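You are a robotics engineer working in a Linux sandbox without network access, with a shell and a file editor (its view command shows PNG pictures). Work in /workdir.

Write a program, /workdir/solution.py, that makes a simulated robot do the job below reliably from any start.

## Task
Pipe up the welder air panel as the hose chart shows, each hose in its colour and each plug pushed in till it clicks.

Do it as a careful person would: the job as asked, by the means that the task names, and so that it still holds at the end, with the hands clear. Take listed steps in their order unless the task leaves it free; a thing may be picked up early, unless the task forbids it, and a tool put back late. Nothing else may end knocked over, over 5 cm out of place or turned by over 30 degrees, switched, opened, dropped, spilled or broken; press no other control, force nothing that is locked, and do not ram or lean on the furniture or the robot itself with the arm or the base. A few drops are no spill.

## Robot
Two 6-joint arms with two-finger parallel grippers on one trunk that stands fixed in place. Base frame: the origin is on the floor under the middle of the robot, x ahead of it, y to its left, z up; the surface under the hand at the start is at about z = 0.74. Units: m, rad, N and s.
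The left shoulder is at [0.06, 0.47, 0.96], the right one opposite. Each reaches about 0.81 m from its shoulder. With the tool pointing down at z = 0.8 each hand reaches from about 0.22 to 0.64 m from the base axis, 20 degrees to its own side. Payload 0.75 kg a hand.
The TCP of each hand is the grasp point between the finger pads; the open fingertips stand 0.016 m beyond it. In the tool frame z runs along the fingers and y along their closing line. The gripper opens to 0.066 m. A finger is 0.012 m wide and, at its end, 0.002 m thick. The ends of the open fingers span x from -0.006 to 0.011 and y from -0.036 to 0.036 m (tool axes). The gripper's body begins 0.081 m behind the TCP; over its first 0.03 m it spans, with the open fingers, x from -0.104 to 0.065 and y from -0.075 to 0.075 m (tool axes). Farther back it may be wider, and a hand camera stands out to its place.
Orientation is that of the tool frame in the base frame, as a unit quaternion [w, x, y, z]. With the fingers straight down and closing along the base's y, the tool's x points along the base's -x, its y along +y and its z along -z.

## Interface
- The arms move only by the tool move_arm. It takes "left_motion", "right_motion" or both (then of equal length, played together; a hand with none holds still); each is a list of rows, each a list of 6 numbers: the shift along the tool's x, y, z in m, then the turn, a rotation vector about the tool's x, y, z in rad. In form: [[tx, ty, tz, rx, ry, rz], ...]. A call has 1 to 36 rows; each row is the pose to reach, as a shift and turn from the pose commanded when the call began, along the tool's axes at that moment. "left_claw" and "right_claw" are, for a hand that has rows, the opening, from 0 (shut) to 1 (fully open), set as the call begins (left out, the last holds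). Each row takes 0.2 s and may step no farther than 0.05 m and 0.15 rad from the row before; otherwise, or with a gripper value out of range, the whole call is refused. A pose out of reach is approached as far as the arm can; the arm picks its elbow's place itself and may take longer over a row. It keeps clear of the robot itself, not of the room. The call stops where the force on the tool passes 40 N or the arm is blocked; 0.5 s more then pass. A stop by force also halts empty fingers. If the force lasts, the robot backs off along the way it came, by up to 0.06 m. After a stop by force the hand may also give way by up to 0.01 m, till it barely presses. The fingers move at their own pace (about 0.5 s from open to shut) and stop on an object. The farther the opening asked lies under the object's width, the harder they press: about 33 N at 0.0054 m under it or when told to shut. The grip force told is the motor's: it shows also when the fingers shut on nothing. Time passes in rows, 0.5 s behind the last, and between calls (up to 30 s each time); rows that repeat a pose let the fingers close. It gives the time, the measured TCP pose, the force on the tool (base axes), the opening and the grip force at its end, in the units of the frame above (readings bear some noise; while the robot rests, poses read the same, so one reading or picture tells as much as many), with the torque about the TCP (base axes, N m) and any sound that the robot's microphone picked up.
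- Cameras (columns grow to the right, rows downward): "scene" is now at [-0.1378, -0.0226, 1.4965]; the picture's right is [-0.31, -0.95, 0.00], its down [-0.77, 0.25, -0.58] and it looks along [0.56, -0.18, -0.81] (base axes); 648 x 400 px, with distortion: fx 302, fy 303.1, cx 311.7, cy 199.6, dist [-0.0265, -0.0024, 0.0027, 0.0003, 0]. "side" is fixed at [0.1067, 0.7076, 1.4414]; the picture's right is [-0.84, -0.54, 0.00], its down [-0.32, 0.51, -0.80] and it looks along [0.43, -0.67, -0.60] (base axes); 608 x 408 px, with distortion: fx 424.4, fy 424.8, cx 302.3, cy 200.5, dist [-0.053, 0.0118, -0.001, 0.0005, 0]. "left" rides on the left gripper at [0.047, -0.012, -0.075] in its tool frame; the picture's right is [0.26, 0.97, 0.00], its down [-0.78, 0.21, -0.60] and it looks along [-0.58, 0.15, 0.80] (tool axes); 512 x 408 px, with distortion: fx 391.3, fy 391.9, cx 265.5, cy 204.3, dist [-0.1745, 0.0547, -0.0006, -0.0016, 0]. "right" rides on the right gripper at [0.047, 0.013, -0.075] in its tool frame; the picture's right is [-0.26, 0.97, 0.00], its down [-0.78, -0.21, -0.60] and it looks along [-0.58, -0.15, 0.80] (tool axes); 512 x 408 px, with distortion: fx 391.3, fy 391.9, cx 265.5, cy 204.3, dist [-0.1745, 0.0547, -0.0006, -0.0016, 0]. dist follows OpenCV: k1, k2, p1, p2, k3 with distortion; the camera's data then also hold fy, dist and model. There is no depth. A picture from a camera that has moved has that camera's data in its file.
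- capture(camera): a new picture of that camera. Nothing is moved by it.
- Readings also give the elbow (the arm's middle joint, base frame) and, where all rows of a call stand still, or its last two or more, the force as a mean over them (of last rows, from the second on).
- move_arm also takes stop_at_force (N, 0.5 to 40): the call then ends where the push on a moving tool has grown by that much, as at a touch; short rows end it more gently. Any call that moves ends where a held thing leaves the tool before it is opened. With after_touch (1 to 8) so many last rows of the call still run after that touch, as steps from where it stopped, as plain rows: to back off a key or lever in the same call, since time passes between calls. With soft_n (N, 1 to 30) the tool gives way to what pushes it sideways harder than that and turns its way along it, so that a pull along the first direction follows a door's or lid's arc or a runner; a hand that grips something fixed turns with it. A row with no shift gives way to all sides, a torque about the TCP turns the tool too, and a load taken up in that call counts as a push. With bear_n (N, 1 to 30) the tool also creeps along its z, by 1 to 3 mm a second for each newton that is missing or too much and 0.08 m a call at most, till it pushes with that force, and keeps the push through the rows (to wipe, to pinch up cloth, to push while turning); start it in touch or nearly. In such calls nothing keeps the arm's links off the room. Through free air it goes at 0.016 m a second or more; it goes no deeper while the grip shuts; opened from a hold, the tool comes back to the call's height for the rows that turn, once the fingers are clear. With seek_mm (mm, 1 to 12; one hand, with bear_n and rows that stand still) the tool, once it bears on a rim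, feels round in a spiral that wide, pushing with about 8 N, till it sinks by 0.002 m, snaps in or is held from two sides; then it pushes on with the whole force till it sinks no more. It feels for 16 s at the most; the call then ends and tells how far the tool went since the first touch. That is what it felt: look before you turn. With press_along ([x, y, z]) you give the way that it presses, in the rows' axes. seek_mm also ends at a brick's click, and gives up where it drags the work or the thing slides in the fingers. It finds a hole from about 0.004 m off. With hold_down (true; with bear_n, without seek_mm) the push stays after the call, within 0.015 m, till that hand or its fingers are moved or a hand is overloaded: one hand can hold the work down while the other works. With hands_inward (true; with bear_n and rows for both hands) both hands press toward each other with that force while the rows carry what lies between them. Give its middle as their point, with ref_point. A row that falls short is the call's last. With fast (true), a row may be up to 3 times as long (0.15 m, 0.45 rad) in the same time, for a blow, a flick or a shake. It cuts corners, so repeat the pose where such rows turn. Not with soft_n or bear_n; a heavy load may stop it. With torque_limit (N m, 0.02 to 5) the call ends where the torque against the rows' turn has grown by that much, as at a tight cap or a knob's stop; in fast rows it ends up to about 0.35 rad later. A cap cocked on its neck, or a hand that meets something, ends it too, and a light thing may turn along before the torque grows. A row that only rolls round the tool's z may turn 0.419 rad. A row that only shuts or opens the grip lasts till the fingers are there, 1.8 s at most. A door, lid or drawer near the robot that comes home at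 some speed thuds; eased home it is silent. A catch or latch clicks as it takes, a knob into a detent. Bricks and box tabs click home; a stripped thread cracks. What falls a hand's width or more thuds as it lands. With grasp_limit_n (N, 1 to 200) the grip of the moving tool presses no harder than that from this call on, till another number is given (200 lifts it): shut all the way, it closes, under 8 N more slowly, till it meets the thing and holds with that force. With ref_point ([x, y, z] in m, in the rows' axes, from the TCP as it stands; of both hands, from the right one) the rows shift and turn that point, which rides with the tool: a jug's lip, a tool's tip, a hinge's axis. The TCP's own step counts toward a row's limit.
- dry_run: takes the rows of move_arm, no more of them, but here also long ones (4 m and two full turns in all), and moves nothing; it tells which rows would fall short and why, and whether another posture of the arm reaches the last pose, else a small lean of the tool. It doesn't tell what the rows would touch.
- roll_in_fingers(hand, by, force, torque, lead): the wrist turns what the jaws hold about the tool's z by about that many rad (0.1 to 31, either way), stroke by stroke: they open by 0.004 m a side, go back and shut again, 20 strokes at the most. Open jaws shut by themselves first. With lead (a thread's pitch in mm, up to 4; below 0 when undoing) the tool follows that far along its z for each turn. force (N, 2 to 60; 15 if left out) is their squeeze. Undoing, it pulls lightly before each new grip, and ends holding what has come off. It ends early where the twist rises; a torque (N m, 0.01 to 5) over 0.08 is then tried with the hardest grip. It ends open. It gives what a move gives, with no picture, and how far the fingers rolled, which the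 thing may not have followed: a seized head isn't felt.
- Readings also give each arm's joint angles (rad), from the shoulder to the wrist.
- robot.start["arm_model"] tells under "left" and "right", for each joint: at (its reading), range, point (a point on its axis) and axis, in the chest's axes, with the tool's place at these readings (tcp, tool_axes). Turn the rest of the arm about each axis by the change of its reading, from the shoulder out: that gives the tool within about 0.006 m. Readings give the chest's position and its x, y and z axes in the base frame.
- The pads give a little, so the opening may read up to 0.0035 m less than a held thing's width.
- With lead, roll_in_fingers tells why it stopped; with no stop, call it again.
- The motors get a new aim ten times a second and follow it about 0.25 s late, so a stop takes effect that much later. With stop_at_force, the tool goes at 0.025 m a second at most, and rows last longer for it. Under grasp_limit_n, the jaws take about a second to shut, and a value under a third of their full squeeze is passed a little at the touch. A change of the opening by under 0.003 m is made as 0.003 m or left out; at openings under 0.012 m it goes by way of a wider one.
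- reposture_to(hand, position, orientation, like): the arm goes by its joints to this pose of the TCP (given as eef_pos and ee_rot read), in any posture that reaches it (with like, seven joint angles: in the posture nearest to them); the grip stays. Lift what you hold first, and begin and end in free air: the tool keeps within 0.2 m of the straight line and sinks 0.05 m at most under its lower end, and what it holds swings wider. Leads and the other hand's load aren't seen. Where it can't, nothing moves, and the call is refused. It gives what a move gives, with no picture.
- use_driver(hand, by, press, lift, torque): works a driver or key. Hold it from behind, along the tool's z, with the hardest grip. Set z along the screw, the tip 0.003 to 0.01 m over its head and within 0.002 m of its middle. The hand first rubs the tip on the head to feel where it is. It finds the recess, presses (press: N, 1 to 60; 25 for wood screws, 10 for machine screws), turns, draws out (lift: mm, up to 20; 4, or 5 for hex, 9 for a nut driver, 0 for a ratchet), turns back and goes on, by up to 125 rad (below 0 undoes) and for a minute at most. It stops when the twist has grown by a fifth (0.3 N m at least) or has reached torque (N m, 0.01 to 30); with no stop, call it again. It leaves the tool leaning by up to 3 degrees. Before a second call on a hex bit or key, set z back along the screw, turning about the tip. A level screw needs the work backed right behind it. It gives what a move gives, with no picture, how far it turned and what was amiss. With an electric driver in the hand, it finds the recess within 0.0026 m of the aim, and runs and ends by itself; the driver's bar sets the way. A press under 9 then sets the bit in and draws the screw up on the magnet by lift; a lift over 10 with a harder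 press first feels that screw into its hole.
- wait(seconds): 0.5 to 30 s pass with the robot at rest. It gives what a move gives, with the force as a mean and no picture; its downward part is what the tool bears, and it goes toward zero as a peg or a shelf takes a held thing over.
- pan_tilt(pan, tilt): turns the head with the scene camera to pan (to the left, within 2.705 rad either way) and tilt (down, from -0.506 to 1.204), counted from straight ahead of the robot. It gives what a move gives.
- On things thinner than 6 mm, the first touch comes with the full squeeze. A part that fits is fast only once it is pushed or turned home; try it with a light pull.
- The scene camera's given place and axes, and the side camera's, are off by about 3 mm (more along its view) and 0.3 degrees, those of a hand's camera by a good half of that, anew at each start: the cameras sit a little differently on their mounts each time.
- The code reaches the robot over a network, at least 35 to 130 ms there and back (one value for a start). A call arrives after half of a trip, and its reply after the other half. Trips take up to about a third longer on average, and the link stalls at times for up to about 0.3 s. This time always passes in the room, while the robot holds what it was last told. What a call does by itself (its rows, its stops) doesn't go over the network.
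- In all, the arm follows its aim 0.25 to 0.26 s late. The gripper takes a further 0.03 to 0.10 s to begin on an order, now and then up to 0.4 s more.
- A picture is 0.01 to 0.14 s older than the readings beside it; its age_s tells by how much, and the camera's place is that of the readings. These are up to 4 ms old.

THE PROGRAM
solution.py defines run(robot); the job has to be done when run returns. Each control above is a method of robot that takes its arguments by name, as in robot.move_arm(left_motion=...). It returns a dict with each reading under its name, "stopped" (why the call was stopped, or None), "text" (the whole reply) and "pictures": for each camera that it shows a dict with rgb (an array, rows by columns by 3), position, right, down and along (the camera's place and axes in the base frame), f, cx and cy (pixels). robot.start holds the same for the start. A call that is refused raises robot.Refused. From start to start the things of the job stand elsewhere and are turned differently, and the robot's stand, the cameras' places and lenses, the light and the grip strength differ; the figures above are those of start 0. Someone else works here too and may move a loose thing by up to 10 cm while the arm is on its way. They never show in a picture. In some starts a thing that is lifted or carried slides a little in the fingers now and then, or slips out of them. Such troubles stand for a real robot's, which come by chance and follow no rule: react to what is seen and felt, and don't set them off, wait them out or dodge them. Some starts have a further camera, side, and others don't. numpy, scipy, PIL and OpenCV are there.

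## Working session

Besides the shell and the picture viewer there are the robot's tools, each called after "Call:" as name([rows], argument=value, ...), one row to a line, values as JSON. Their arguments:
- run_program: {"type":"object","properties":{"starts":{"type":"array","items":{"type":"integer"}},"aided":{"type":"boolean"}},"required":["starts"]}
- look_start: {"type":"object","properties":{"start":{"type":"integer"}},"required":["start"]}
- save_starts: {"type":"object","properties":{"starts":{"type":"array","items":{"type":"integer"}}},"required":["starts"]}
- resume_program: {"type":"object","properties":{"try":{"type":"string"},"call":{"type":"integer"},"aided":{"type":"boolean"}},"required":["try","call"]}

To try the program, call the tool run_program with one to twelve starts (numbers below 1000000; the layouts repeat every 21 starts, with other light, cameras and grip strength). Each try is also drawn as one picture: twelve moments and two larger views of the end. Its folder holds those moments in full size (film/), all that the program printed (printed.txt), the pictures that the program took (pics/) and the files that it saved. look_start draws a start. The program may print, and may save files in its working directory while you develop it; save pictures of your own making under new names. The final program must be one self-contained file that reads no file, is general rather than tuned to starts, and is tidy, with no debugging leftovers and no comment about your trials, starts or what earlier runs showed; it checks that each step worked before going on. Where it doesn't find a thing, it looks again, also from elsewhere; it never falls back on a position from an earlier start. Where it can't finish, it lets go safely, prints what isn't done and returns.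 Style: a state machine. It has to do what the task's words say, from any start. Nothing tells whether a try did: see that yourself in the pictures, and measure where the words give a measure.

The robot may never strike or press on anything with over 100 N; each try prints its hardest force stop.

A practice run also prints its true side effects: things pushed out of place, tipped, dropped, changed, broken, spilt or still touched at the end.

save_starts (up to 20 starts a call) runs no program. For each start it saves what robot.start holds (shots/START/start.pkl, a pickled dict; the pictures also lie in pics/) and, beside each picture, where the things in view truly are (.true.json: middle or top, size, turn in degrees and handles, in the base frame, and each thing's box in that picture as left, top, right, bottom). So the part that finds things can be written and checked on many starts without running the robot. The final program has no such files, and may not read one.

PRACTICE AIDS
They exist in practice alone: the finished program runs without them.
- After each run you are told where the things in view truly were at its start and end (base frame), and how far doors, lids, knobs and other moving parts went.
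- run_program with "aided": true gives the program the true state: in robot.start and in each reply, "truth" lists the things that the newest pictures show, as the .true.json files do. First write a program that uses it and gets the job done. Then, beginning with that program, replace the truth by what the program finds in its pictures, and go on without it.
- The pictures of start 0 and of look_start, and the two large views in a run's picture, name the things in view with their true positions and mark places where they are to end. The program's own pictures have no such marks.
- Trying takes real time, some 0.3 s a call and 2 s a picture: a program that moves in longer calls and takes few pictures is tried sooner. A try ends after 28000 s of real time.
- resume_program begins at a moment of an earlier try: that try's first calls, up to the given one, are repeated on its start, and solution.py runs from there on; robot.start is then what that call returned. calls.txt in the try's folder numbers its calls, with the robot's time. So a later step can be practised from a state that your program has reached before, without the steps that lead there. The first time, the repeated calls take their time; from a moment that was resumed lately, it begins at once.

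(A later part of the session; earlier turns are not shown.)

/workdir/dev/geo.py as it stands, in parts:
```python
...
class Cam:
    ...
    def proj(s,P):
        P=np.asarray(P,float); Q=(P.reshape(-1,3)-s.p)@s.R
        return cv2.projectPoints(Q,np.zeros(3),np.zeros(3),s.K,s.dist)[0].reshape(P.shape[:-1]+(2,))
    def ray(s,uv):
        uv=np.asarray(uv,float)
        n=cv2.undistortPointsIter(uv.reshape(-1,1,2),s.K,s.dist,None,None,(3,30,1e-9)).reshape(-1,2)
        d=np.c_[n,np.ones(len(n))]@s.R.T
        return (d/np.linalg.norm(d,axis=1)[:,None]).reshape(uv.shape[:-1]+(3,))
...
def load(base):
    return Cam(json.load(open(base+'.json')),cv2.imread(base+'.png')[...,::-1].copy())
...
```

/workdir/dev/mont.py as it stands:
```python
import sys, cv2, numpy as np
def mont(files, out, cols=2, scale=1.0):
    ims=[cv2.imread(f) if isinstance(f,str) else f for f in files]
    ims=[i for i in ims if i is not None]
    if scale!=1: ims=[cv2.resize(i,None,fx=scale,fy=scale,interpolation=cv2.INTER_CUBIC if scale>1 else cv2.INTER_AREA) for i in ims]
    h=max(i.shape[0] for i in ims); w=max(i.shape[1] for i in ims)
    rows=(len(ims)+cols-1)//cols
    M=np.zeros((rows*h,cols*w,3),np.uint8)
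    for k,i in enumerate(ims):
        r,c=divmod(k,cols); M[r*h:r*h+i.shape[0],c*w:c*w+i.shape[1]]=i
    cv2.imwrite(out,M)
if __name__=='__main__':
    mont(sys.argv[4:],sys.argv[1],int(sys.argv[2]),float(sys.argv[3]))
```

```bash
cd /workdir; cat > dev/tail.py <<'E'


# ---- development recorder ----
import pickle as _pk, time as _tm, traceback as _tb
_inner_run = run
class _Rec:
    def __init__(s, robot):
        s._r = robot; s.start = robot.start; s.Refused = robot.Refused; s.log = []
        s._add('start', {}, robot.start)
    def _add(s, name, kw, r):
        d = {k: v for k, v in r.items() if k != 'pictures'}
        d['pictures'] = {c: {k: (v if k != 'rgb' else cv2.imencode('.png', v)[1].tobytes()) for k, v in p.items()} for c, p in r.get('pictures', {}).items()}
        s.log.append((name, kw, d))
    def __getattr__(s, name):
        f = getattr(s._r, name)
        def g(**kw):
            r = f(**kw); s._add(name, kw, r); return r
        return g
def run(robot):
    rec = _Rec(robot); t = _tm.time()
    try:
        _inner_run(rec)
    except Exception:
        print(_tb.format_exc())
    finally:
        _pk.dump(rec.log, open('log.pkl', 'wb')); print('real s %.0f' % (_tm.time() - t))
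E
cat > dev/e1.py <<'E'
import numpy as np, cv2
from scipy.spatial.transform import Rotation as Rot
def Rq(q): return Rot.from_quat([q[1],q[2],q[3],q[0]]).as_matrix()
def tool(yaw,tilt):
    return Rot.from_euler('z',yaw).as_matrix()@Rot.from_euler('y',-tilt).as_matrix()@np.diag([-1.,1,-1])
def run(robot):
    s=robot.start
    cmd={h:(np.array(s[h+'_eef_pos']),Rq(s[h+'_ee_rot'])) for h in ('left','right')}
    def go(h,p,R,step=0.04,**kw):
        p0,R0=cmd[h]
        d=R0.T@(np.array(p)-p0); w=Rot.from_matrix(R0.T@R).as_rotvec()
        n=int(max(1,np.ceil(np.linalg.norm(d)/step),np.ceil(np.linalg.norm(w)/0.13)))
        rows=[list(map(float,np.r_[d,w]*min(1,(i+1)/n))) for i in range(n+1)]
        r=robot.move_arm(**{h+'_motion':rows},**kw)
        cmd[h]=(np.array(p,float),R)
        e=np.array(r[h+'_eef_pos'])-p
        er=Rot.from_matrix(Rq(r[h+'_ee_rot'])@R.T).as_rotvec()
        print(h,np.round(p,4),'err mm',np.round(e*1000,1),'deg',np.round(np.degrees(er),1),'F',r[h+'_ft_force'],'clock',r['clock'],r['stopped'])
        return r
    park={'left':[0.30,0.47,0.97],'right':[0.30,-0.47,0.97]}
    for h in park: go(h,park[h],tool(0,0))
    robot.pan_tilt(pan=0.0,tilt=0.78); robot.capture(camera='scene')
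    for h,sg in (('left',1),('right',-1)):
        for (x,y,z,yaw,t) in [(0.36,0.27,0.92,0,0.0),(0.44,0.27,0.83,0,0.3),(0.49,0.25,0.81,0,0.45),(0.49,0.15,0.81,0,0.45),(0.40,0.15,0.86,0.5,0.3),(0.40,0.15,0.86,-0.5,0.3),(0.36,0.1,0.92,0,0.0),(0.42,0.05,0.83,0,0.3),(0.49,0.05,0.81,0,0.45),(0.49,-0.05,0.81,0,0.45),(0.40,-0.05,0.86,0,0.0),(0.49,0.15,0.81,0,0.45)]:
            go(h,[x,sg*y,z],tool(sg*yaw,t)); robot.capture(camera=h)
        go(h,[0.42,sg*0.15,0.92],tool(0,0.3))
        for c in (0.6,0.25):
            go(h,[0.42,sg*0.15,0.92],tool(0,0.3),**{h+'_claw':c}); robot.capture(camera=h)
        go(h,park[h],tool(0,0))
E
cat dev/e1.py dev/tail.py > solution.py
```

```text
(no output)
```

Call:
run_program(starts=[0,1,5], aided=true)

```text
start 0: the program ran to its end; ended at 65 s after 64 calls; force stops 0; side effects: none; picture: runs/003_start0/film.png
truly, at the start (base frame, m): blue air hose middle [0.273, 0.181, 0.744]; blue hose plug middle [0.351, 0.263, 0.748], turned -56.0 degrees; blue hose plug middle [0.378, 0.223, 0.748], turned -56.0 degrees; red air hose middle [0.315, 0.291, 0.744]; red hose plug middle [0.413, 0.341, 0.748], turned -70.0 degrees; red hose plug middle [0.43, 0.296, 0.748], turned -70.0 degrees; yellow air hose middle [0.285, 0.08, 0.744]; yellow hose plug middle [0.363, 0.162, 0.748], turned -56.0 degrees; yellow hose plug middle [0.39, 0.123, 0.748], turned -56.0 degrees; black air hose middle [0.383, -0.053, 0.744]; black hose plug middle [0.493, -0.024, 0.748], turned -87.0 degrees; black hose plug middle [0.495, -0.072, 0.748], turned -87.0 degrees; green air hose middle [0.356, 0.123, 0.753]; green hose plug middle [0.462, 0.094, 0.748], turned -113.0 degrees; green hose plug middle [0.443, 0.051, 0.748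], turned -113.0 degrees; yellow air hose middle [0.395, -0.258, 0.744]
truly, at the end (base frame, m): blue air hose middle [0.273, 0.181, 0.744]; blue hose plug middle [0.351, 0.263, 0.748], turned -56.0 degrees; blue hose plug middle [0.378, 0.223, 0.748], turned -56.0 degrees; red air hose middle [0.315, 0.291, 0.744]; red hose plug middle [0.413, 0.341, 0.748], turned -70.0 degrees; red hose plug middle [0.43, 0.296, 0.748], turned -70.0 degrees; yellow air hose middle [0.285, 0.08, 0.744]; yellow hose plug middle [0.363, 0.162, 0.748], turned -56.0 degrees; yellow hose plug middle [0.39, 0.123, 0.748], turned -56.0 degrees; black air hose middle [0.383, -0.053, 0.744]; black hose plug middle [0.493, -0.024, 0.748], turned -87.0 degrees; black hose plug middle [0.495, -0.072, 0.748], turned -87.0 degrees; green air hose middle [0.356, 0.123, 0.753]; green hose plug middle [0.462, 0.094, 0.748], turned -113.0 degrees; green hose plug middle [0.443, 0.051, 0.748], turned -113.0 degrees; yellow air hose middle [0.395, -0.258, 0.744]
 11.3, 1.5] clock 23.1 None
left [ 0.49 -0.05  0.81] err mm [ 0.7 25.1  2.6] deg [-0.1  0.1  0.1] F [-10.8, 15.6, 1.5] clock 24.5 None
left [ 0.4  -0.05  0.86] err mm [ -1.2  31.  -21.5] deg [1.4 0.7 0. ] F [5.9, -7.5, -3.4] clock 26.2 None
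left [0.49 0.15 0.81] err mm [ -4.9  25.2 -15.9] deg [ 0.7  1.8 -0.1] F [9.4, -9.2, -4.7] clock 28.6 None
left [0.42 0.15 0.92] err mm [  0.9  26.  -14.9] deg [0.8 1.2 0.1] F [4.6, -3.8, -3.1] clock 30.4 None
left [0.42 0.15 0.92] err mm [  0.5  25.5 -13.6] deg [ 0.6  1.2 -0. ] F [8.4, -7.0, -2.0] clock 31.6 None
left [0.42 0.15 0.92] err mm [  0.6  25.5 -13.3] deg [0.7 1.  0.1] F [4.5, -3.3, -4.3] clock 33.0 None
left [0.3  0.47 0.97] err mm [ 1.5 25.5 -4.9] deg [-1.1  0.3 -0.1] F [9.4, 0.7, -0.2] clock 35.7 None
right [ 0.36 -0.27  0.92] err mm [-4.6 -2.2  0.3] deg [ 0.3  0.1 -0.1] F [-6.7, -6.2, 0.1] clock 37.8 None
right [ 0.44 -0.27  0.83] err mm [0.7 5.4 6.8] deg [ 0.8 -0.8 -0.1] F [1.8, 1.7, 4.4] clock 39.7 None
right [ 0.49 -0.25  0.81] err mm [-2.   0.3  3.1] deg [ 0.4  0.2 -0.3] F [-7.5, -4.7, 2.8] clock 41.1 None
right [ 0.49 -0.15  0.81] err mm [0.5 0.9 3.1] deg [ 0.2 -0.1 -0.1] F [-8.6, -8.1, 2.4] clock 42.7 None
right [ 0.4  -0.15  0.86] err mm [  2.2  -0.7 -11.4] deg [-1.   0.7  0.4] F [7.3, 8.6, -3.8] clock 44.7 None
right [ 0.4  -0.15  0.86] err mm [ -1.    0.7 -10.3] deg [-1.1  1.  -0.4] F [7.6, 8.5, -1.9] clock 47.2 None
right [ 0.36 -0.1   0.92] err mm [ 1.  -1.8  2. ] deg [ 0.  -0.2  0.2] F [-7.7, -10.6, -2.0] clock 49.2 None
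right [ 0.42 -0.05  0.83] err mm [-0.1 -2.   2.8] deg [-0.1  0.4 -0.1] F [-7.5, -11.7, 1.8] clock 50.8 None
right [ 0.49 -0.05  0.81] err mm [-1.6 -1.1  2.1] deg [-0.1  0.1 -0.1] F [-9.4, -10.7, 2.8] clock 52.3 None
right [0.49 0.05 0.81] err mm [  2.4 -26.7   1.6] deg [ 0.1 -0.1 -0.4] F [-10.5, -15.2, 0.8] clock 53.7 None
right [0.4  0.05 0.86] err mm [ -1.1 -33.6 -23.3] deg [-1.9  0.9 -0.1] F [-1.0, -0.9, -4.7] clock 55.5 None
right [ 0.49 -0.15  0.81] err mm [ -4.  -28.7 -14.3] deg [-1.   1.3 -0.1] F [9.7, 8.8, -4.7] clock 57.8 None
right [ 0.42 -0.15  0.92] err mm [ -0.4 -28.2 -11.3] deg [-0.5  1.  -0.2] F [4.9, 3.8, -3.5] clock 59.5 None
right [ 0.42 -0.15  0.92] err mm [ -0.8 -27.7 -10.8] deg [-0.6  0.9 -0.1] F [4.2, 4.2, -3.2] clock 60.8 None
right [ 0.42 -0.15  0.92] err mm [ -2.3 -29.  -10.9] deg [-1.   1.3 -0.3] F [-0.3, -0.1, -5.0] clock 62.2 None
right [ 0.3  -0.47  0.97] err mm [  0.8 -26.5  -3.7] deg [ 1.1  0.5 -0.1] F [7.2, -1.3, -0.2] clock 64.9 None
real s 184

start 1: the program ran to its end; ended at 63 s after 64 calls; force stops 1, the hardest at 40 N; side effects: none; picture: runs/003_start1/film.png
truly, at the start (base frame, m): blue air hose middle [0.313, 0.268, 0.744]; blue hose plug middle [0.426, 0.26, 0.748], turned -106.0 degrees; blue hose plug middle [0.413, 0.214, 0.748], turned -106.0 degrees; red air hose middle [0.357, 0.376, 0.744]; red hose plug middle [0.463, 0.418, 0.748], turned -81.0 degrees; red hose plug middle [0.47, 0.371, 0.748], turned -81.0 degrees; yellow air hose middle [0.354, 0.138, 0.744]; yellow hose plug middle [0.464, 0.163, 0.748], turned -90.0 degrees; yellow hose plug middle [0.464, 0.115, 0.748], turned -90.0 degrees; black air hose middle [0.312, -0.058, 0.744]; black hose plug middle [0.419,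 -0.021, 0.748], turned -83.0 degrees; black hose plug middle [0.425, -0.068, 0.748], turned -83.0 degrees; green air hose middle [0.346, 0.037, 0.744]; green hose plug middle [0.453, 0.074, 0.748], turned -83.0 degrees; green hose plug middle [0.458, 0.027, 0.748], turned -83.0 degrees; yellow air hose middle [0.296, -0.276, 0.744]
truly, at the end (base frame, m): blue air hose middle [0.313, 0.268, 0.744]; blue hose plug middle [0.426, 0.26, 0.748], turned -106.0 degrees; blue hose plug middle [0.413, 0.214, 0.748], turned -106.0 degrees; red air hose middle [0.357, 0.376, 0.744]; red hose plug middle [0.463, 0.418, 0.748], turned -81.0 degrees; red hose plug middle [0.47, 0.371, 0.748], turned -81.0 degrees; yellow air hose middle [0.354, 0.138, 0.744]; yellow hose plug middle [0.464, 0.163, 0.748], turned -90.0 degrees; yellow hose plug middle [0.464, 0.115, 0.748], turned -90.0 degrees; black air hose middle [0.312, -0.058, 0.744]; black hose plug middle [0.419, -0.021, 0.748], turned -83.0 degrees; black hose plug middle [0.426, -0.071, 0.748], turned -85.0 degrees; green air hose middle [0.346, 0.038, 0.744]; green hose plug middle [0.453, 0.074, 0.748], turned -83.0 degrees; green hose plug middle [0.459, 0.033, 0.748], turned -81.0 degrees; yellow air hose middle [0.296, -0.276, 0.744]
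.7  33.5 -30.8] deg [ 2.3 -1.3  0.2] F [0.9, -0.3, -5.0] clock 25.7 None
left [0.49 0.15 0.81] err mm [  2.8  27.3 -15.8] deg [ 0.7 -0.8 -0.2] F [7.9, -7.7, -5.3] clock 28.1 None
left [0.42 0.15 0.92] err mm [  2.4  29.2 -14.2] deg [ 0.6 -1.6  0.1] F [6.8, -6.6, -3.7] clock 29.9 None
left [0.42 0.15 0.92] err mm [  1.6  29.  -14.1] deg [ 0.6 -1.5 -0.1] F [7.5, -7.2, -2.6] clock 31.1 None
left [0.42 0.15 0.92] err mm [  1.2  29.4 -14. ] deg [ 0.7 -1.3 -0.1] F [4.4, -4.1, -3.6] clock 32.4 None
left [0.3  0.47 0.97] err mm [  5.1  27.4 -15.1] deg [-1.  -1.9  0.1] F [7.1, 0.0, 0.0] clock 35.2 None
right [ 0.36 -0.27  0.92] err mm [-2.4 -0.6  2.1] deg [ 0.5  0.5 -0.1] F [-6.0, -5.1, -0.2] clock 37.2 None
right [ 0.44 -0.27  0.83] err mm [0.4 3.2 5.6] deg [ 0.9 -0.3  0.1] F [1.0, 1.3, 3.1] clock 38.9 None
right [ 0.49 -0.25  0.81] err mm [-2.7 -0.6  3.7] deg [ 0.4  0.4 -0.3] F [-4.6, -3.4, 3.5] clock 40.3 None
right [ 0.49 -0.15  0.81] err mm [ 1.  -2.3  5.8] deg [0.3 0.  0.2] F [-5.7, -7.0, 2.5] clock 41.8 None
right [ 0.4  -0.15  0.86] err mm [  1.7  -1.2 -11. ] deg [-0.6  0.9  0.1] F [6.5, 6.1, -4.8] clock 43.8 None
right [ 0.4  -0.15  0.86] err mm [-2.1  0.  -9.3] deg [-1.   1.  -0.3] F [6.3, 8.9, -3.0] clock 46.3 None
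right [ 0.36 -0.1   0.92] err mm [ 0.3 -1.3  2.4] deg [ 0.2 -0.3  0.1] F [-7.0, -8.8, -1.7] clock 48.2 None
right [ 0.42 -0.05  0.83] err mm [-0.8 -2.1  4. ] deg [ 0.4  0.2 -0.1] F [-3.4, -4.2, 2.7] clock 49.9 None
right [ 0.49 -0.05  0.81] err mm [-4.   0.1  2.8] deg [ 0.   0.5 -0.1] F [-6.4, -9.3, 2.1] clock 51.2 None
right [0.49 0.05 0.81] err mm [  3.6 -17.6  38.2] deg [ 2.9 -2.  -0. ] F [-17.9, -28.1, 6.9] clock 52.6 None
right [0.4  0.05 0.86] err mm [ 42.9 -18.4  18.1] deg [  3.3 -13.1  -0.3] F [-6.3, -10.4, 9.0] clock 54.3 None
right [ 0.49 -0.15  0.81] err mm [-44.7 135.5 -30.2] deg [-3.9 13.6 -0.4] F [-10.3, -12.3, 2.2] clock 55.7 stopped in row 3 (right hand): the force on the tool passed its limit at 40 N (the readings are from after the stop); the commanded pose is now the measured one
right [ 0.42 -0.15  0.92] err mm [-19.6 141.4 -36.7] deg [-6.  15.  -0.4] F [-3.9, -5.7, -3.3] clock 57.5 None
right [ 0.42 -0.15  0.92] err mm [-19.9 142.5 -33.1] deg [-5.6 15.  -0.4] F [-1.0, -2.0, -3.2] clock 58.7 None
right [ 0.42 -0.15  0.92] err mm [-20.  142.5 -34.1] deg [-5.6 15.  -0.4] F [-4.5, -7.9, -2.9] clock 60.0 None
right [ 0.3  -0.47  0.97] err mm [  0.3 151.9  26.2] deg [-4.7 14.8 -0.2] F [6.7, 4.7, -0.5] clock 62.8 None
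real s 180

start 5: the program ran to its end; ended at 64 s after 64 calls; force stops 0; side effects: none; picture: runs/003_start5/film.png
truly, at the start (base frame, m): blue air hose middle [0.304, 0.158, 0.744]; blue hose plug middle [0.415, 0.183, 0.748], turned -90.0 degrees; blue hose plug middle [0.415, 0.135, 0.748], turned -90.0 degrees; red air hose middle [0.314, 0.238, 0.744]; red hose plug middle [0.422, 0.275, 0.748], turned -84.0 degrees; red hose plug middle [0.427, 0.227, 0.748], turned -84.0 degrees; yellow air hose middle [0.287, 0.011, 0.744]; yellow hose plug middle [0.388, 0.061, 0.748], turned -76.0 degrees; yellow hose plug middle [0.399, 0.014, 0.748], turned -76.0 degrees; black air hose middle [0.318, -0.149, 0.744]; black hose plug middle [0.43, -0.134, 0.748], turned -95.0 degrees; black hose plug middle [0.426, -0.181, 0.748], turned -95.0 degrees; green air hose middle [0.398, -0.092, 0.744]; green hose plug middle [0.509, -0.067, 0.748], turned -89.0 degrees; green hose plug middle [0.509, -0.115, 0.748], turned -89.0 degrees; yellow air hose middle [0.381, -0.385, 0.748]
truly, at the end (base frame, m): blue air hose middle [0.304, 0.158, 0.744]; blue hose plug middle [0.415, 0.183, 0.748], turned -90.0 degrees; blue hose plug middle [0.415, 0.135, 0.748], turned -90.0 degrees; red air hose middle [0.314, 0.238, 0.744]; red hose plug middle [0.422, 0.275, 0.748], turned -84.0 degrees; red hose plug middle [0.427, 0.227, 0.748], turned -84.0 degrees; yellow air hose middle [0.287, 0.011, 0.744]; yellow hose plug middle [0.388, 0.061, 0.748], turned -76.0 degrees; yellow hose plug middle [0.399, 0.014, 0.748], turned -76.0 degrees; black air hose middle [0.318, -0.149, 0.744]; black hose plug middle [0.43, -0.134, 0.748], turned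 -95.0 degrees; black hose plug middle [0.426, -0.181, 0.748], turned -95.0 degrees; green air hose middle [0.398, -0.092, 0.744]; green hose plug middle [0.509, -0.067, 0.748], turned -89.0 degrees; green hose plug middle [0.509, -0.115, 0.748], turned -89.0 degrees; yellow air hose middle [0.381, -0.385, 0.748]
0.5, 2.3] clock 22.9 None
left [ 0.49 -0.05  0.81] err mm [ 3.3 18.5 34.9] deg [-2.7 -1.5 -0. ] F [-20.5, 29.1, 6.6] clock 24.4 None
left [ 0.4  -0.05  0.86] err mm [15.9 22.6 12.3] deg [-1.9 -5.6 -0.2] F [-4.5, 6.6, 5.1] clock 26.0 None
left [0.49 0.15 0.81] err mm [ 12.4  25.7 -15.9] deg [ 0.6 -2.9 -0.2] F [8.7, -7.5, -6.3] clock 28.4 None
left [0.42 0.15 0.92] err mm [  8.6  27.  -17.3] deg [ 0.  -3.4  0.5] F [7.3, -7.2, -2.6] clock 30.2 None
left [0.42 0.15 0.92] err mm [  7.9  26.6 -17.3] deg [ 0.1 -3.2  0.2] F [5.0, -4.3, -4.0] clock 31.4 None
left [0.42 0.15 0.92] err mm [  7.4  27.6 -17.5] deg [ 0.2 -3.3  0. ] F [5.5, -4.9, -2.2] clock 32.7 None
left [0.3  0.47 0.97] err mm [  6.5  25.7 -21.8] deg [-1.4 -4.   0. ] F [6.2, 0.7, -0.6] clock 35.5 None
right [ 0.36 -0.27  0.92] err mm [-2.7 -2.5  0.5] deg [-0.1 -0.1  0. ] F [-5.1, -4.5, 0.7] clock 37.5 None
right [ 0.44 -0.27  0.83] err mm [0.9 2.  5.2] deg [-0.1 -0.4  0.3] F [-0.7, 0.6, 3.3] clock 39.2 None
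right [ 0.49 -0.25  0.81] err mm [-0.4 -3.8  1.5] deg [-0.1  0.1  0.1] F [-5.6, -4.3, 2.4] clock 40.6 None
right [ 0.49 -0.15  0.81] err mm [ 1.  -2.   2.3] deg [-0.2 -0.3  0.2] F [-6.5, -7.4, 1.3] clock 42.1 None
right [ 0.4  -0.15  0.86] err mm [  1.1  -1.1 -10.6] deg [-1.2  0.3  0.4] F [6.4, 6.9, -3.0] clock 44.1 None
right [ 0.4  -0.15  0.86] err mm [-0.6 -0.7 -9.8] deg [-1.4  0.8 -0.2] F [5.2, 7.4, -2.5] clock 46.6 None
right [ 0.36 -0.1   0.92] err mm [ 2.1 -2.5  0.9] deg [-0.5 -0.5  0.3] F [-6.0, -8.1, -1.9] clock 48.5 None
right [ 0.42 -0.05  0.83] err mm [ 1.2 -4.4  0.7] deg [-0.8  0.1 -0.1] F [-6.1, -8.6, 0.8] clock 50.1 None
right [ 0.49 -0.05  0.81] err mm [-0.5 -1.5  1.2] deg [-0.7  0.2  0.2] F [-6.8, -7.7, 3.1] clock 51.6 None
right [0.49 0.05 0.81] err mm [  2.  -27.2  -0.7] deg [-0.4 -0.3 -0.1] F [-8.3, -12.8, 1.1] clock 52.9 None
right [0.4  0.05 0.86] err mm [  6.4 -32.  -24. ] deg [-1.8 -1.6  0. ] F [-1.1, -1.5, -3.0] clock 54.5 None
right [ 0.49 -0.15  0.81] err mm [  5.7 -28.7 -16. ] deg [-1.2 -0.8  0.1] F [7.9, 7.7, -4.1] clock 56.9 None
right [ 0.42 -0.15  0.92] err mm [  4.4 -28.5 -15.4] deg [-0.9 -1.3 -0. ] F [2.7, 2.6, -2.7] clock 58.6 None
right [ 0.42 -0.15  0.92] err mm [  4.2 -28.3 -15.1] deg [-1.  -1.6 -0.2] F [5.7, 6.0, -2.6] clock 60.1 None
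right [ 0.42 -0.15  0.92] err mm [  3.8 -28.4 -14.8] deg [-1.  -1.5 -0.2] F [3.7, 3.8, -3.1] clock 61.5 None
right [ 0.3  -0.47  0.97] err mm [  5.  -27.4 -11.6] deg [ 0.7 -2.4 -0.1] F [6.6, 0.1, -1.7] clock 64.3 None
real s 183
```

```bash
ls /workdir/runs/*; tail -n 40 /workdir/runs/*start1/printed.txt
```

```text
/workdir/runs/002_start0:
calls.txt
film
film.png
pics
printed.txt
solution.py

/workdir/runs/003_start0:
calls.txt
film
film.png
log.pkl
pics
printed.txt
solution.py

/workdir/runs/003_start1:
calls.txt
film
film.png
log.pkl
pics
printed.txt
solution.py

/workdir/runs/003_start5:
calls.txt
film
film.png
log.pkl
pics
printed.txt
solution.py
left [0.3  0.47 0.97] err mm [ 0.3 -2.7 -3.6] deg [-0.6  1.   0. ] F [7.9, -1.1, 1.5] clock 2.6 None
right [ 0.3  -0.47  0.97] err mm [-0.5  1.  -1. ] deg [0.8 0.7 0. ] F [5.4, 0.8, 2.6] clock 5.7 None
left [0.36 0.27 0.92] err mm [-3.   0.9 -0.8] deg [-0.5  0.2  0.1] F [-5.8, 5.3, 0.3] clock 9.0 None
left [0.44 0.27 0.83] err mm [ 0.1 -4.5  5.5] deg [-0.5 -0.1 -0.3] F [-1.2, -0.3, 3.5] clock 10.7 None
left [0.49 0.25 0.81] err mm [-0.7 -0.2  3.5] deg [-0.2  0.4  0.3] F [-6.0, 4.5, 3.1] clock 12.1 None
left [0.49 0.15 0.81] err mm [4.6 0.5 3.2] deg [-0.2  0.   0.1] F [-7.4, 7.5, 2.1] clock 13.6 None
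left [0.4  0.15 0.86] err mm [  1.8   2.4 -11.7] deg [ 1.   0.7 -0. ] F [6.2, -7.2, -3.7] clock 15.5 None
left [0.4  0.15 0.86] err mm [ -1.8  -0.1 -10.6] deg [ 1.   0.9 -0.2] F [5.9, -7.7, -3.8] clock 18.0 None
left [0.36 0.1  0.92] err mm [1.4 1.1 3.7] deg [-0.2 -0.5 -0.1] F [-6.7, 9.4, -1.8] clock 20.0 None
left [0.42 0.05 0.83] err mm [1.4 2.8 3.2] deg [-0.1  0.1  0.3] F [-5.7, 9.0, 2.1] clock 21.5 None
left [0.49 0.05 0.81] err mm [-0.9  0.8  3.4] deg [-0.1  0.2 -0.2] F [-8.1, 8.9, 2.6] clock 22.8 None
left [ 0.49 -0.05  0.81] err mm [ 3.7 27.5  2.2] deg [-0.2 -0.1  0.1] F [-10.0, 14.0, 1.7] clock 24.2 None
left [ 0.4  -0.05  0.86] err mm [  6.7  33.5 -30.8] deg [ 2.3 -1.3  0.2] F [0.9, -0.3, -5.0] clock 25.7 None
left [0.49 0.15 0.81] err mm [  2.8  27.3 -15.8] deg [ 0.7 -0.8 -0.2] F [7.9, -7.7, -5.3] clock 28.1 None
left [0.42 0.15 0.92] err mm [  2.4  29.2 -14.2] deg [ 0.6 -1.6  0.1] F [6.8, -6.6, -3.7] clock 29.9 None
left [0.42 0.15 0.92] err mm [  1.6  29.  -14.1] deg [ 0.6 -1.5 -0.1] F [7.5, -7.2, -2.6] clock 31.1 None
left [0.42 0.15 0.92] err mm [  1.2  29.4 -14. ] deg [ 0.7 -1.3 -0.1] F [4.4, -4.1, -3.6] clock 32.4 None
left [0.3  0.47 0.97] err mm [  5.1  27.4 -15.1] deg [-1.  -1.9  0.1] F [7.1, 0.0, 0.0] clock 35.2 None
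right [ 0.36 -0.27  0.92] err mm [-2.4 -0.6  2.1] deg [ 0.5  0.5 -0.1] F [-6.0, -5.1, -0.2] clock 37.2 None
right [ 0.44 -0.27  0.83] err mm [0.4 3.2 5.6] deg [ 0.9 -0.3  0.1] F [1.0, 1.3, 3.1] clock 38.9 None
right [ 0.49 -0.25  0.81] err mm [-2.7 -0.6  3.7] deg [ 0.4  0.4 -0.3] F [-4.6, -3.4, 3.5] clock 40.3 None
right [ 0.49 -0.15  0.81] err mm [ 1.  -2.3  5.8] deg [0.3 0.  0.2] F [-5.7, -7.0, 2.5] clock 41.8 None
right [ 0.4  -0.15  0.86] err mm [  1.7  -1.2 -11. ] deg [-0.6  0.9  0.1] F [6.5, 6.1, -4.8] clock 43.8 None
right [ 0.4  -0.15  0.86] err mm [-2.1  0.  -9.3] deg [-1.   1.  -0.3] F [6.3, 8.9, -3.0] clock 46.3 None
right [ 0.36 -0.1   0.92] err mm [ 0.3 -1.3  2.4] deg [ 0.2 -0.3  0.1] F [-7.0, -8.8, -1.7] clock 48.2 None
right [ 0.42 -0.05  0.83] err mm [-0.8 -2.1  4. ] deg [ 0.4  0.2 -0.1] F [-3.4, -4.2, 2.7] clock 49.9 None
right [ 0.49 -0.05  0.81] err mm [-4.   0.1  2.8] deg [ 0.   0.5 -0.1] F [-6.4, -9.3, 2.1] clock 51.2 None
right [0.49 0.05 0.81] err mm [  3.6 -17.6  38.2] deg [ 2.9 -2.  -0. ] F [-17.9, -28.1, 6.9] clock 52.6 None
right [0.4  0.05 0.86] err mm [ 42.9 -18.4  18.1] deg [  3.3 -13.1  -0.3] F [-6.3, -10.4, 9.0] clock 54.3 None
right [ 0.49 -0.15  0.81] err mm [-44.7 135.5 -30.2] deg [-3.9 13.6 -0.4] F [-10.3, -12.3, 2.2] clock 55.7 stopped in row 3 (right hand): the force on the tool passed its limit at 40 N (the readings are from after the stop); the commanded pose is now the measured one
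right [ 0.42 -0.15  0.92] err mm [-19.6 141.4 -36.7] deg [-6.  15.  -0.4] F [-3.9, -5.7, -3.3] clock 57.5 None
right [ 0.42 -0.15  0.92] err mm [-19.9 142.5 -33.1] deg [-5.6 15.  -0.4] F [-1.0, -2.0, -3.2] clock 58.7 None
right [ 0.42 -0.15  0.92] err mm [-20.  142.5 -34.1] deg [-5.6 15.  -0.4] F [-4.5, -7.9, -2.9] clock 60.0 None
right [ 0.3  -0.47  0.97] err mm [  0.3 151.9  26.2] deg [-4.7 14.8 -0.2] F [6.7, 4.7, -0.5] clock 62.8 None
real s 180
```

```bash
cd /workdir; cat >> dev/geo.py <<'E'
def loadlog(d):
    L=pickle.load(open(d+'/log.pkl','rb'))
    return L
def pic(entry,c=None):
    ps=entry[2]['pictures']; c=c or list(ps)[0]; p=dict(ps[c])
    p['rgb']=cv2.imdecode(np.frombuffer(p['rgb'],np.uint8),1); return p
E
python3 - <<'E'
import sys; sys.path.insert(0,'dev')
from geo import *
for run in ('003_start0','003_start1'):
  L=loadlog('runs/'+run)
  for i,(n,kw,r) in enumerate(L):
    std=('clock','left_','right_','chest','head')
    ex=[l for l in r['text'].split('\n') if not l.startswith(std) and 'allow a turn' not in l and l!='taken']
    if ex: print(run,i,n,ex,r.get('left_joint angles'),r.get('right_joint angles'))
print(L[5][2].keys(), L[4][2].keys(), L[3][2].keys())
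for i in (21,23,25,51,53,55): print(i,L[i][2]['left_joint angles'],L[i][2]['right_joint angles'],L[i][2]['left_eef_pos'],L[i][2]['right_eef_pos'])
E
```

```text
003_start0 23 move_arm ['left hand out of reach, approached as far as the arm can: row 3 (row 3: joint 2 at its end (1 is at the shoulder); short by 0.026 m and 0.0 rad)'] [0.963, 1.232, 0.0, 0.374, -0.379, 1.286, 1.026] [0.003, -0.333, 0.0, 2.229, 0.01, 1.258, 0.003]
003_start0 53 move_arm ['right hand out of reach, approached as far as the arm can: row 3 (row 3: joint 2 at its end (1 is at the shoulder); short by 0.027 m and 0.0 rad)'] [-0.124, -0.33, 0.0, 2.236, 0.023, 1.248, -0.131] [0.96, 1.23, 0.0, 0.382, -0.384, 1.281, 1.031]
003_start1 23 move_arm ['left hand out of reach, approached as far as the arm can: row 3 (row 3: joint 2 at its end (1 is at the shoulder); short by 0.026 m and 0.0 rad)'] [0.956, 1.215, 0.0, 0.41, -0.38, 1.262, 1.03] [-0.012, -0.34, 0.0, 2.232, 0.016, 1.262, -0.014]
003_start1 25 move_arm ['left hand out of reach, approached as far as the arm can: row 4 (row 4: joint 2 at its end (1 is at the shoulder); short by 0.008 m and 0.035 rad)'] [0.965, 1.22, 0.0, 0.279, -0.04, 1.663, 0.965] [-0.012, -0.34, 0.0, 2.232, 0.016, 1.262, -0.014]
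003_start1 53 move_arm ['right hand out of reach, approached as far as the arm can: row 3 (row 3: joint 2 at its end (1 is at the shoulder); short by 0.023 m and 0.0 rad)'] [-0.134, -0.33, 0.0, 2.269, 0.024, 1.175, -0.14] [0.965, 1.173, 0.0, 0.386, -0.382, 1.276, 1.033]
003_start1 55 move_arm ['right hand out of reach, approached as far as the arm can: row 3 (row 3: joint 2 at its end (1 is at the shoulder); short by 0.017 m and 0.087 rad)'] [-0.134, -0.33, 0.0, 2.269, 0.024, 1.175, -0.14] [0.969, 1.162, 0.0, 0.248, -0.155, 1.552, 0.962]
003_start1 57 move_arm ['stops so far: 1, the hardest at 40 N', 'stopped in row 3 (right hand): the force on the tool passed its limit at 40 N (the readings are from after the stop); the commanded pose is now the measured one'] [-0.134, -0.33, 0.0, 2.269, 0.024, 1.175, -0.14] [0.939, 1.066, 0.0, 0.77, -0.223, 1.241, 0.995]
003_start1 59 move_arm ['stops so far: 1, the hardest at 40 N'] [-0.134, -0.33, 0.0, 2.269, 0.024, 1.176, -0.14] [0.967, 1.012, 0.0, 0.513, -0.091, 1.679, 0.951]
003_start1 60 move_arm ['stops so far: 1, the hardest at 40 N'] [-0.134, -0.33, 0.0, 2.267, 0.024, 1.176, -0.14] [0.967, 1.012, 0.0, 0.501, -0.087, 1.686, 0.949]
003_start1 62 move_arm ['stops so far: 1, the hardest at 40 N'] [-0.134, -0.33, 0.0, 2.267, 0.024, 1.176, -0.14] [0.967, 1.012, 0.0, 0.506, -0.087, 1.682, 0.951]
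003_start1 64 move_arm ['stops so far: 1, the hardest at 40 N'] [-0.134, -0.33, 0.0, 2.267, 0.024, 1.176, -0.14] [0.524, -0.045, 0.0, 1.866, 0.058, 1.588, 0.522]
dict_keys(['stopped', 'text', 'clock', 'left_eef_pos', 'left_ee_rot', 'left_ft_force', 'left_wrist_torque', 'left_finger_gap', 'left_gripper_force', 'left_joint angles', 'left_elbow', 'right_eef_pos', 'right_ee_rot', 'right_ft_force', 'right_wrist_torque', 'right_finger_gap', 'right_gripper_force', 'right_joint angles', 'right_elbow', "left joints allow a turn about the tool's z of", 'chest position', 'chest axes', 'head pan, tilt', 'truth', 'pictures']) dict_keys(['stopped', 'text', 'taken', 'truth', 'pictures']) dict_keys(['stopped', 'text', 'clock', 'left_eef_pos', 'left_ee_rot', 'left_ft_force', 'left_wrist_torque', 'left_finger_gap', 'left_gripper_force', 'left_joint angles', 'left_elbow', 'right_eef_pos', 'right_ee_rot', 'right_ft_force', 'right_wrist_torque', 'right_finger_gap', 'right_gripper_force', 'right_joint angles', 'right_elbow', 'chest position', 'chest axes', 'head pan, tilt', 'truth', 'pictures'])
21 [0.883, 0.855, 0.0, 1.121, -0.429, 0.916, 1.1] [-0.012, -0.34, 0.0, 2.232, 0.016, 1.262, -0.014] [0.4891, 0.0508, 0.8134] [0.2985, -0.4699, 0.9683]
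23 [0.956, 1.215, 0.0, 0.41, -0.38, 1.262, 1.03] [-0.012, -0.34, 0.0, 2.232, 0.016, 1.262, -0.014] [0.4937, -0.0225, 0.8122] [0.2985, -0.4699, 0.9683]
25 [0.965, 1.22, 0.0, 0.279, -0.04, 1.663, 0.965] [-0.012, -0.34, 0.0, 2.232, 0.016, 1.262, -0.014] [0.4067, -0.0165, 0.8292] [0.2985, -0.4699, 0.9683]
51 [-0.133, -0.328, 0.0, 2.269, 0.024, 1.175, -0.14] [0.89, 0.855, 0.0, 1.122, -0.429, 0.923, 1.112] [0.303, 0.498, 0.9552] [0.486, -0.0499, 0.8128]
53 [-0.134, -0.33, 0.0, 2.269, 0.024, 1.175, -0.14] [0.965, 1.173, 0.0, 0.386, -0.382, 1.276, 1.033] [0.3029, 0.498, 0.9553] [0.4936, 0.0324, 0.8482]
55 [-0.134, -0.33, 0.0, 2.269, 0.024, 1.175, -0.14] [0.969, 1.162, 0.0, 0.248, -0.155, 1.552, 0.962] [0.3029, 0.498, 0.9554] [0.4429, 0.0316, 0.8781]
```

```bash
cd /workdir; python3 - <<'E'
import sys; sys.path.insert(0,'dev')
from geo import *
from mont import mont
L=loadlog('runs/003_start0')
ims=[cv2.rotate(pic(e)['rgb'][...,::-1],cv2.ROTATE_180) for e in L if e[0]=='capture' and e[1]['camera']=='left']
mont(ims[:12],'dev/m1.png',4,0.9)
E
```

```text
(no output)
```

View /workdir/dev/m1.png

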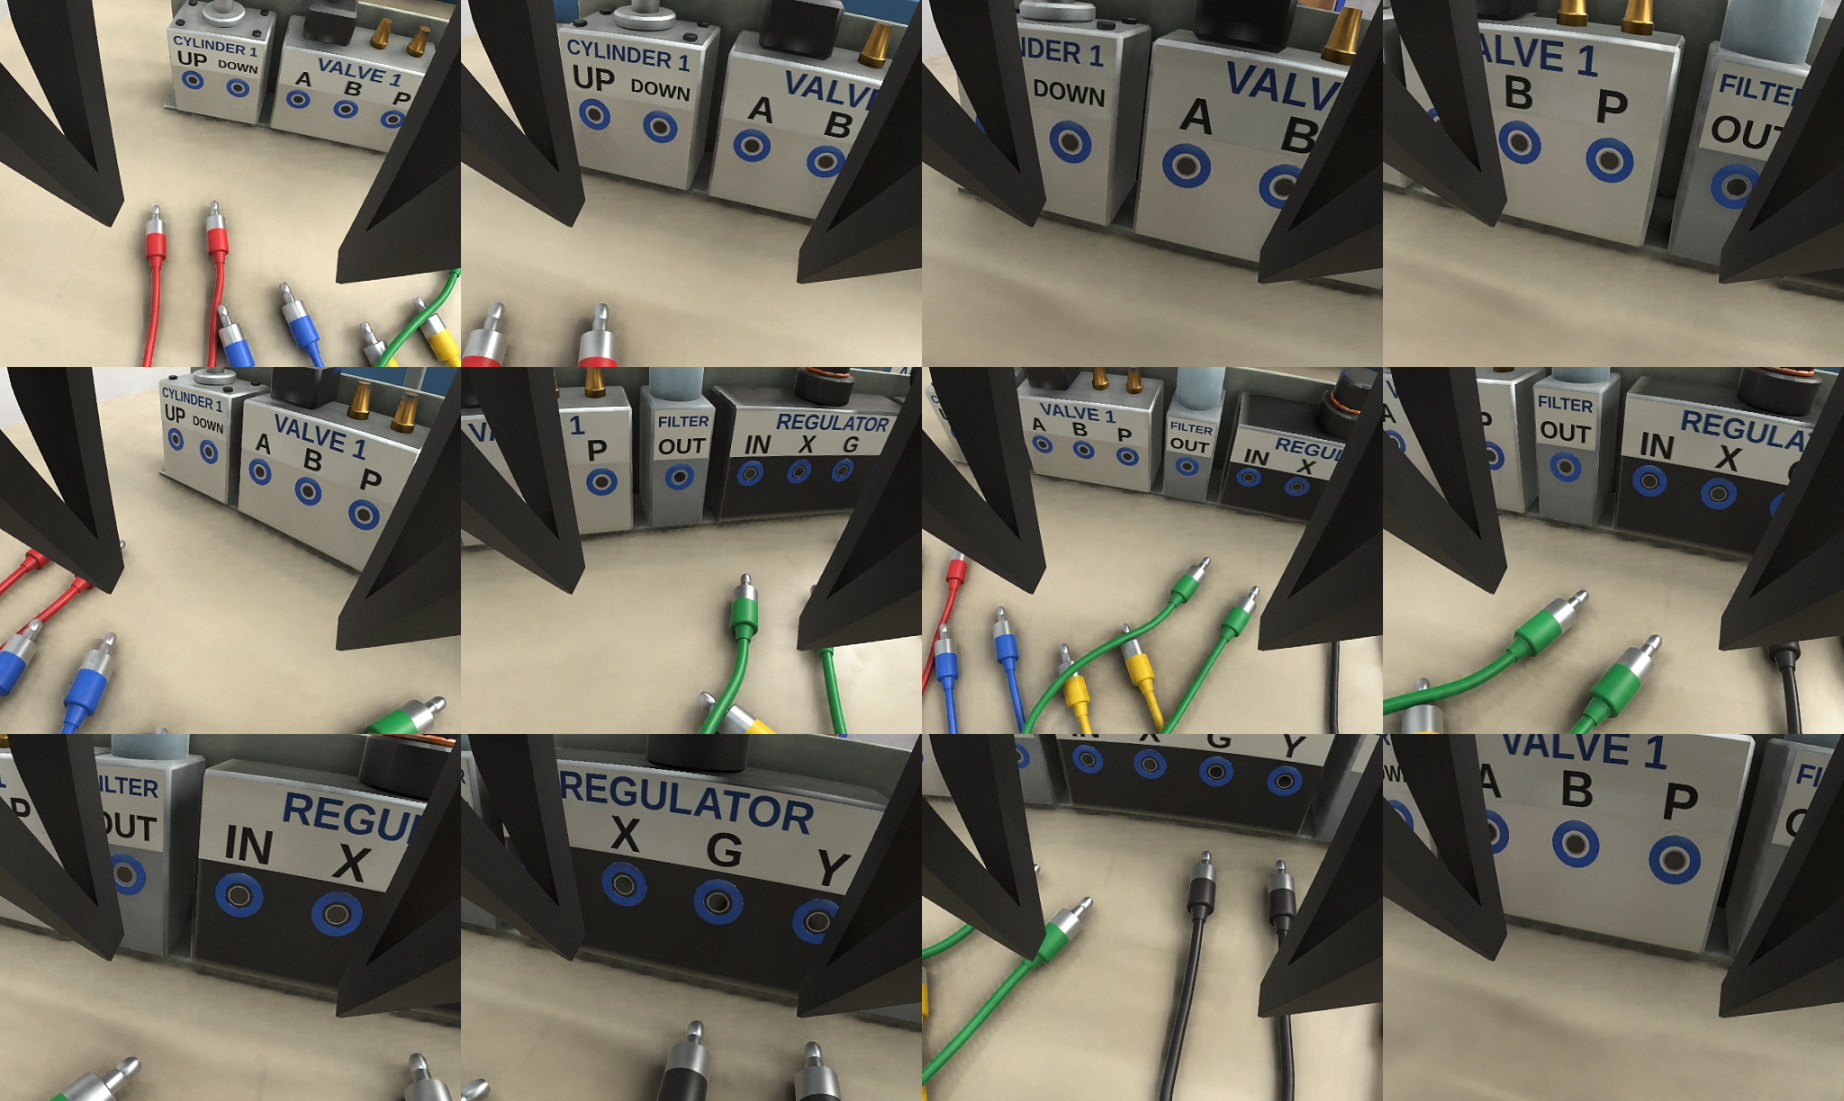

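```bash
cd /workdir; cat > dev/g1.py <<'E'
import sys; sys.path.insert(0,'dev')
from geo import *
from scipy.optimize import least_squares
from scipy import ndimage as ndi
np.set_printoptions(precision=4,suppress=True,linewidth=150)
def blobs(rgb):
    f=rgb.astype(np.float32)
    b=(f[...,2]-0.5*(f[...,0]+f[...,1]))/(f.sum(2)/3+30)
    g=ndi.gaussian_filter(b,2.0)-ndi.gaussian_filter(b,5)
    return g
def ys(a,b):
    st=[a,b,a,a,b,b,a,a,a,b,b,a,a,b,a]; y=np.r_[0,np.cumsum(st)]; return y.mean()-y
def ports(p):
    x,y,yaw,z,a,b=p; u=ys(a,b)
    return np.c_[x-np.sin(yaw)*u,y+np.cos(yaw)*u,np.full(16,z)]
for s in (0,1,5):
    L=loadlog(f'runs/003_start{s}')
    cams=[Cam(pic(L[4])),Cam(pic(L[0],'side'))]
    G=[blobs(c.rgb) for c in cams]
    def score(p,k=(0,1)):
        return sum(np.minimum(ndi.map_coordinates(G[i],cams[i].proj(ports(p))[:,::-1].T,order=1),0.08).sum() for i in k)
    best=max(((score([x,y,w,0.79,0.04,0.051],(0,)),x,y,w) for x in np.arange(0.52,0.66,0.006) for y in np.arange(-0.1,0.1,0.006) for w in np.arange(-0.15,0.15,0.02)))
    from scipy.optimize import minimize
    res=[]
    for z in (0.775,0.785,0.795):
      for a,b in ((0.04,0.051),(0.042,0.053),(0.038,0.05)):
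        d=cams[0].ray(cams[0].proj([best[1],best[2],0.79])); q=cams[0].p+d*(z-cams[0].p[2])/d[2]
        p0=np.array([q[0],q[1],best[3],z,a,b]); sc=np.array([1,1,3,1,.2,.2])*0.003
        r=minimize(lambda v:-score(p0+v*sc),np.zeros(6),method='Nelder-Mead',options=dict(initial_simplex=np.r_[np.zeros((1,6)),np.eye(6)],maxiter=1500))
        res.append((r.fun,p0+r.x*sc))
    res.sort(key=lambda t:t[0]); print(s,res[0])
E
python3 dev/g1.py
```

```text
0 (np.float64(-2.4550819396972656), array([ 0.5514,  0.0051, -0.0101,  0.7947,  0.0415,  0.0534]))
1 (np.float64(-2.4009881019592285), array([ 0.5494, -0.0013,  0.0064,  0.7899,  0.0374,  0.061 ]))
5 (np.float64(-2.4454991817474365), array([ 0.5494, -0.0919, -0.0071,  0.7913,  0.0421,  0.0541]))
```

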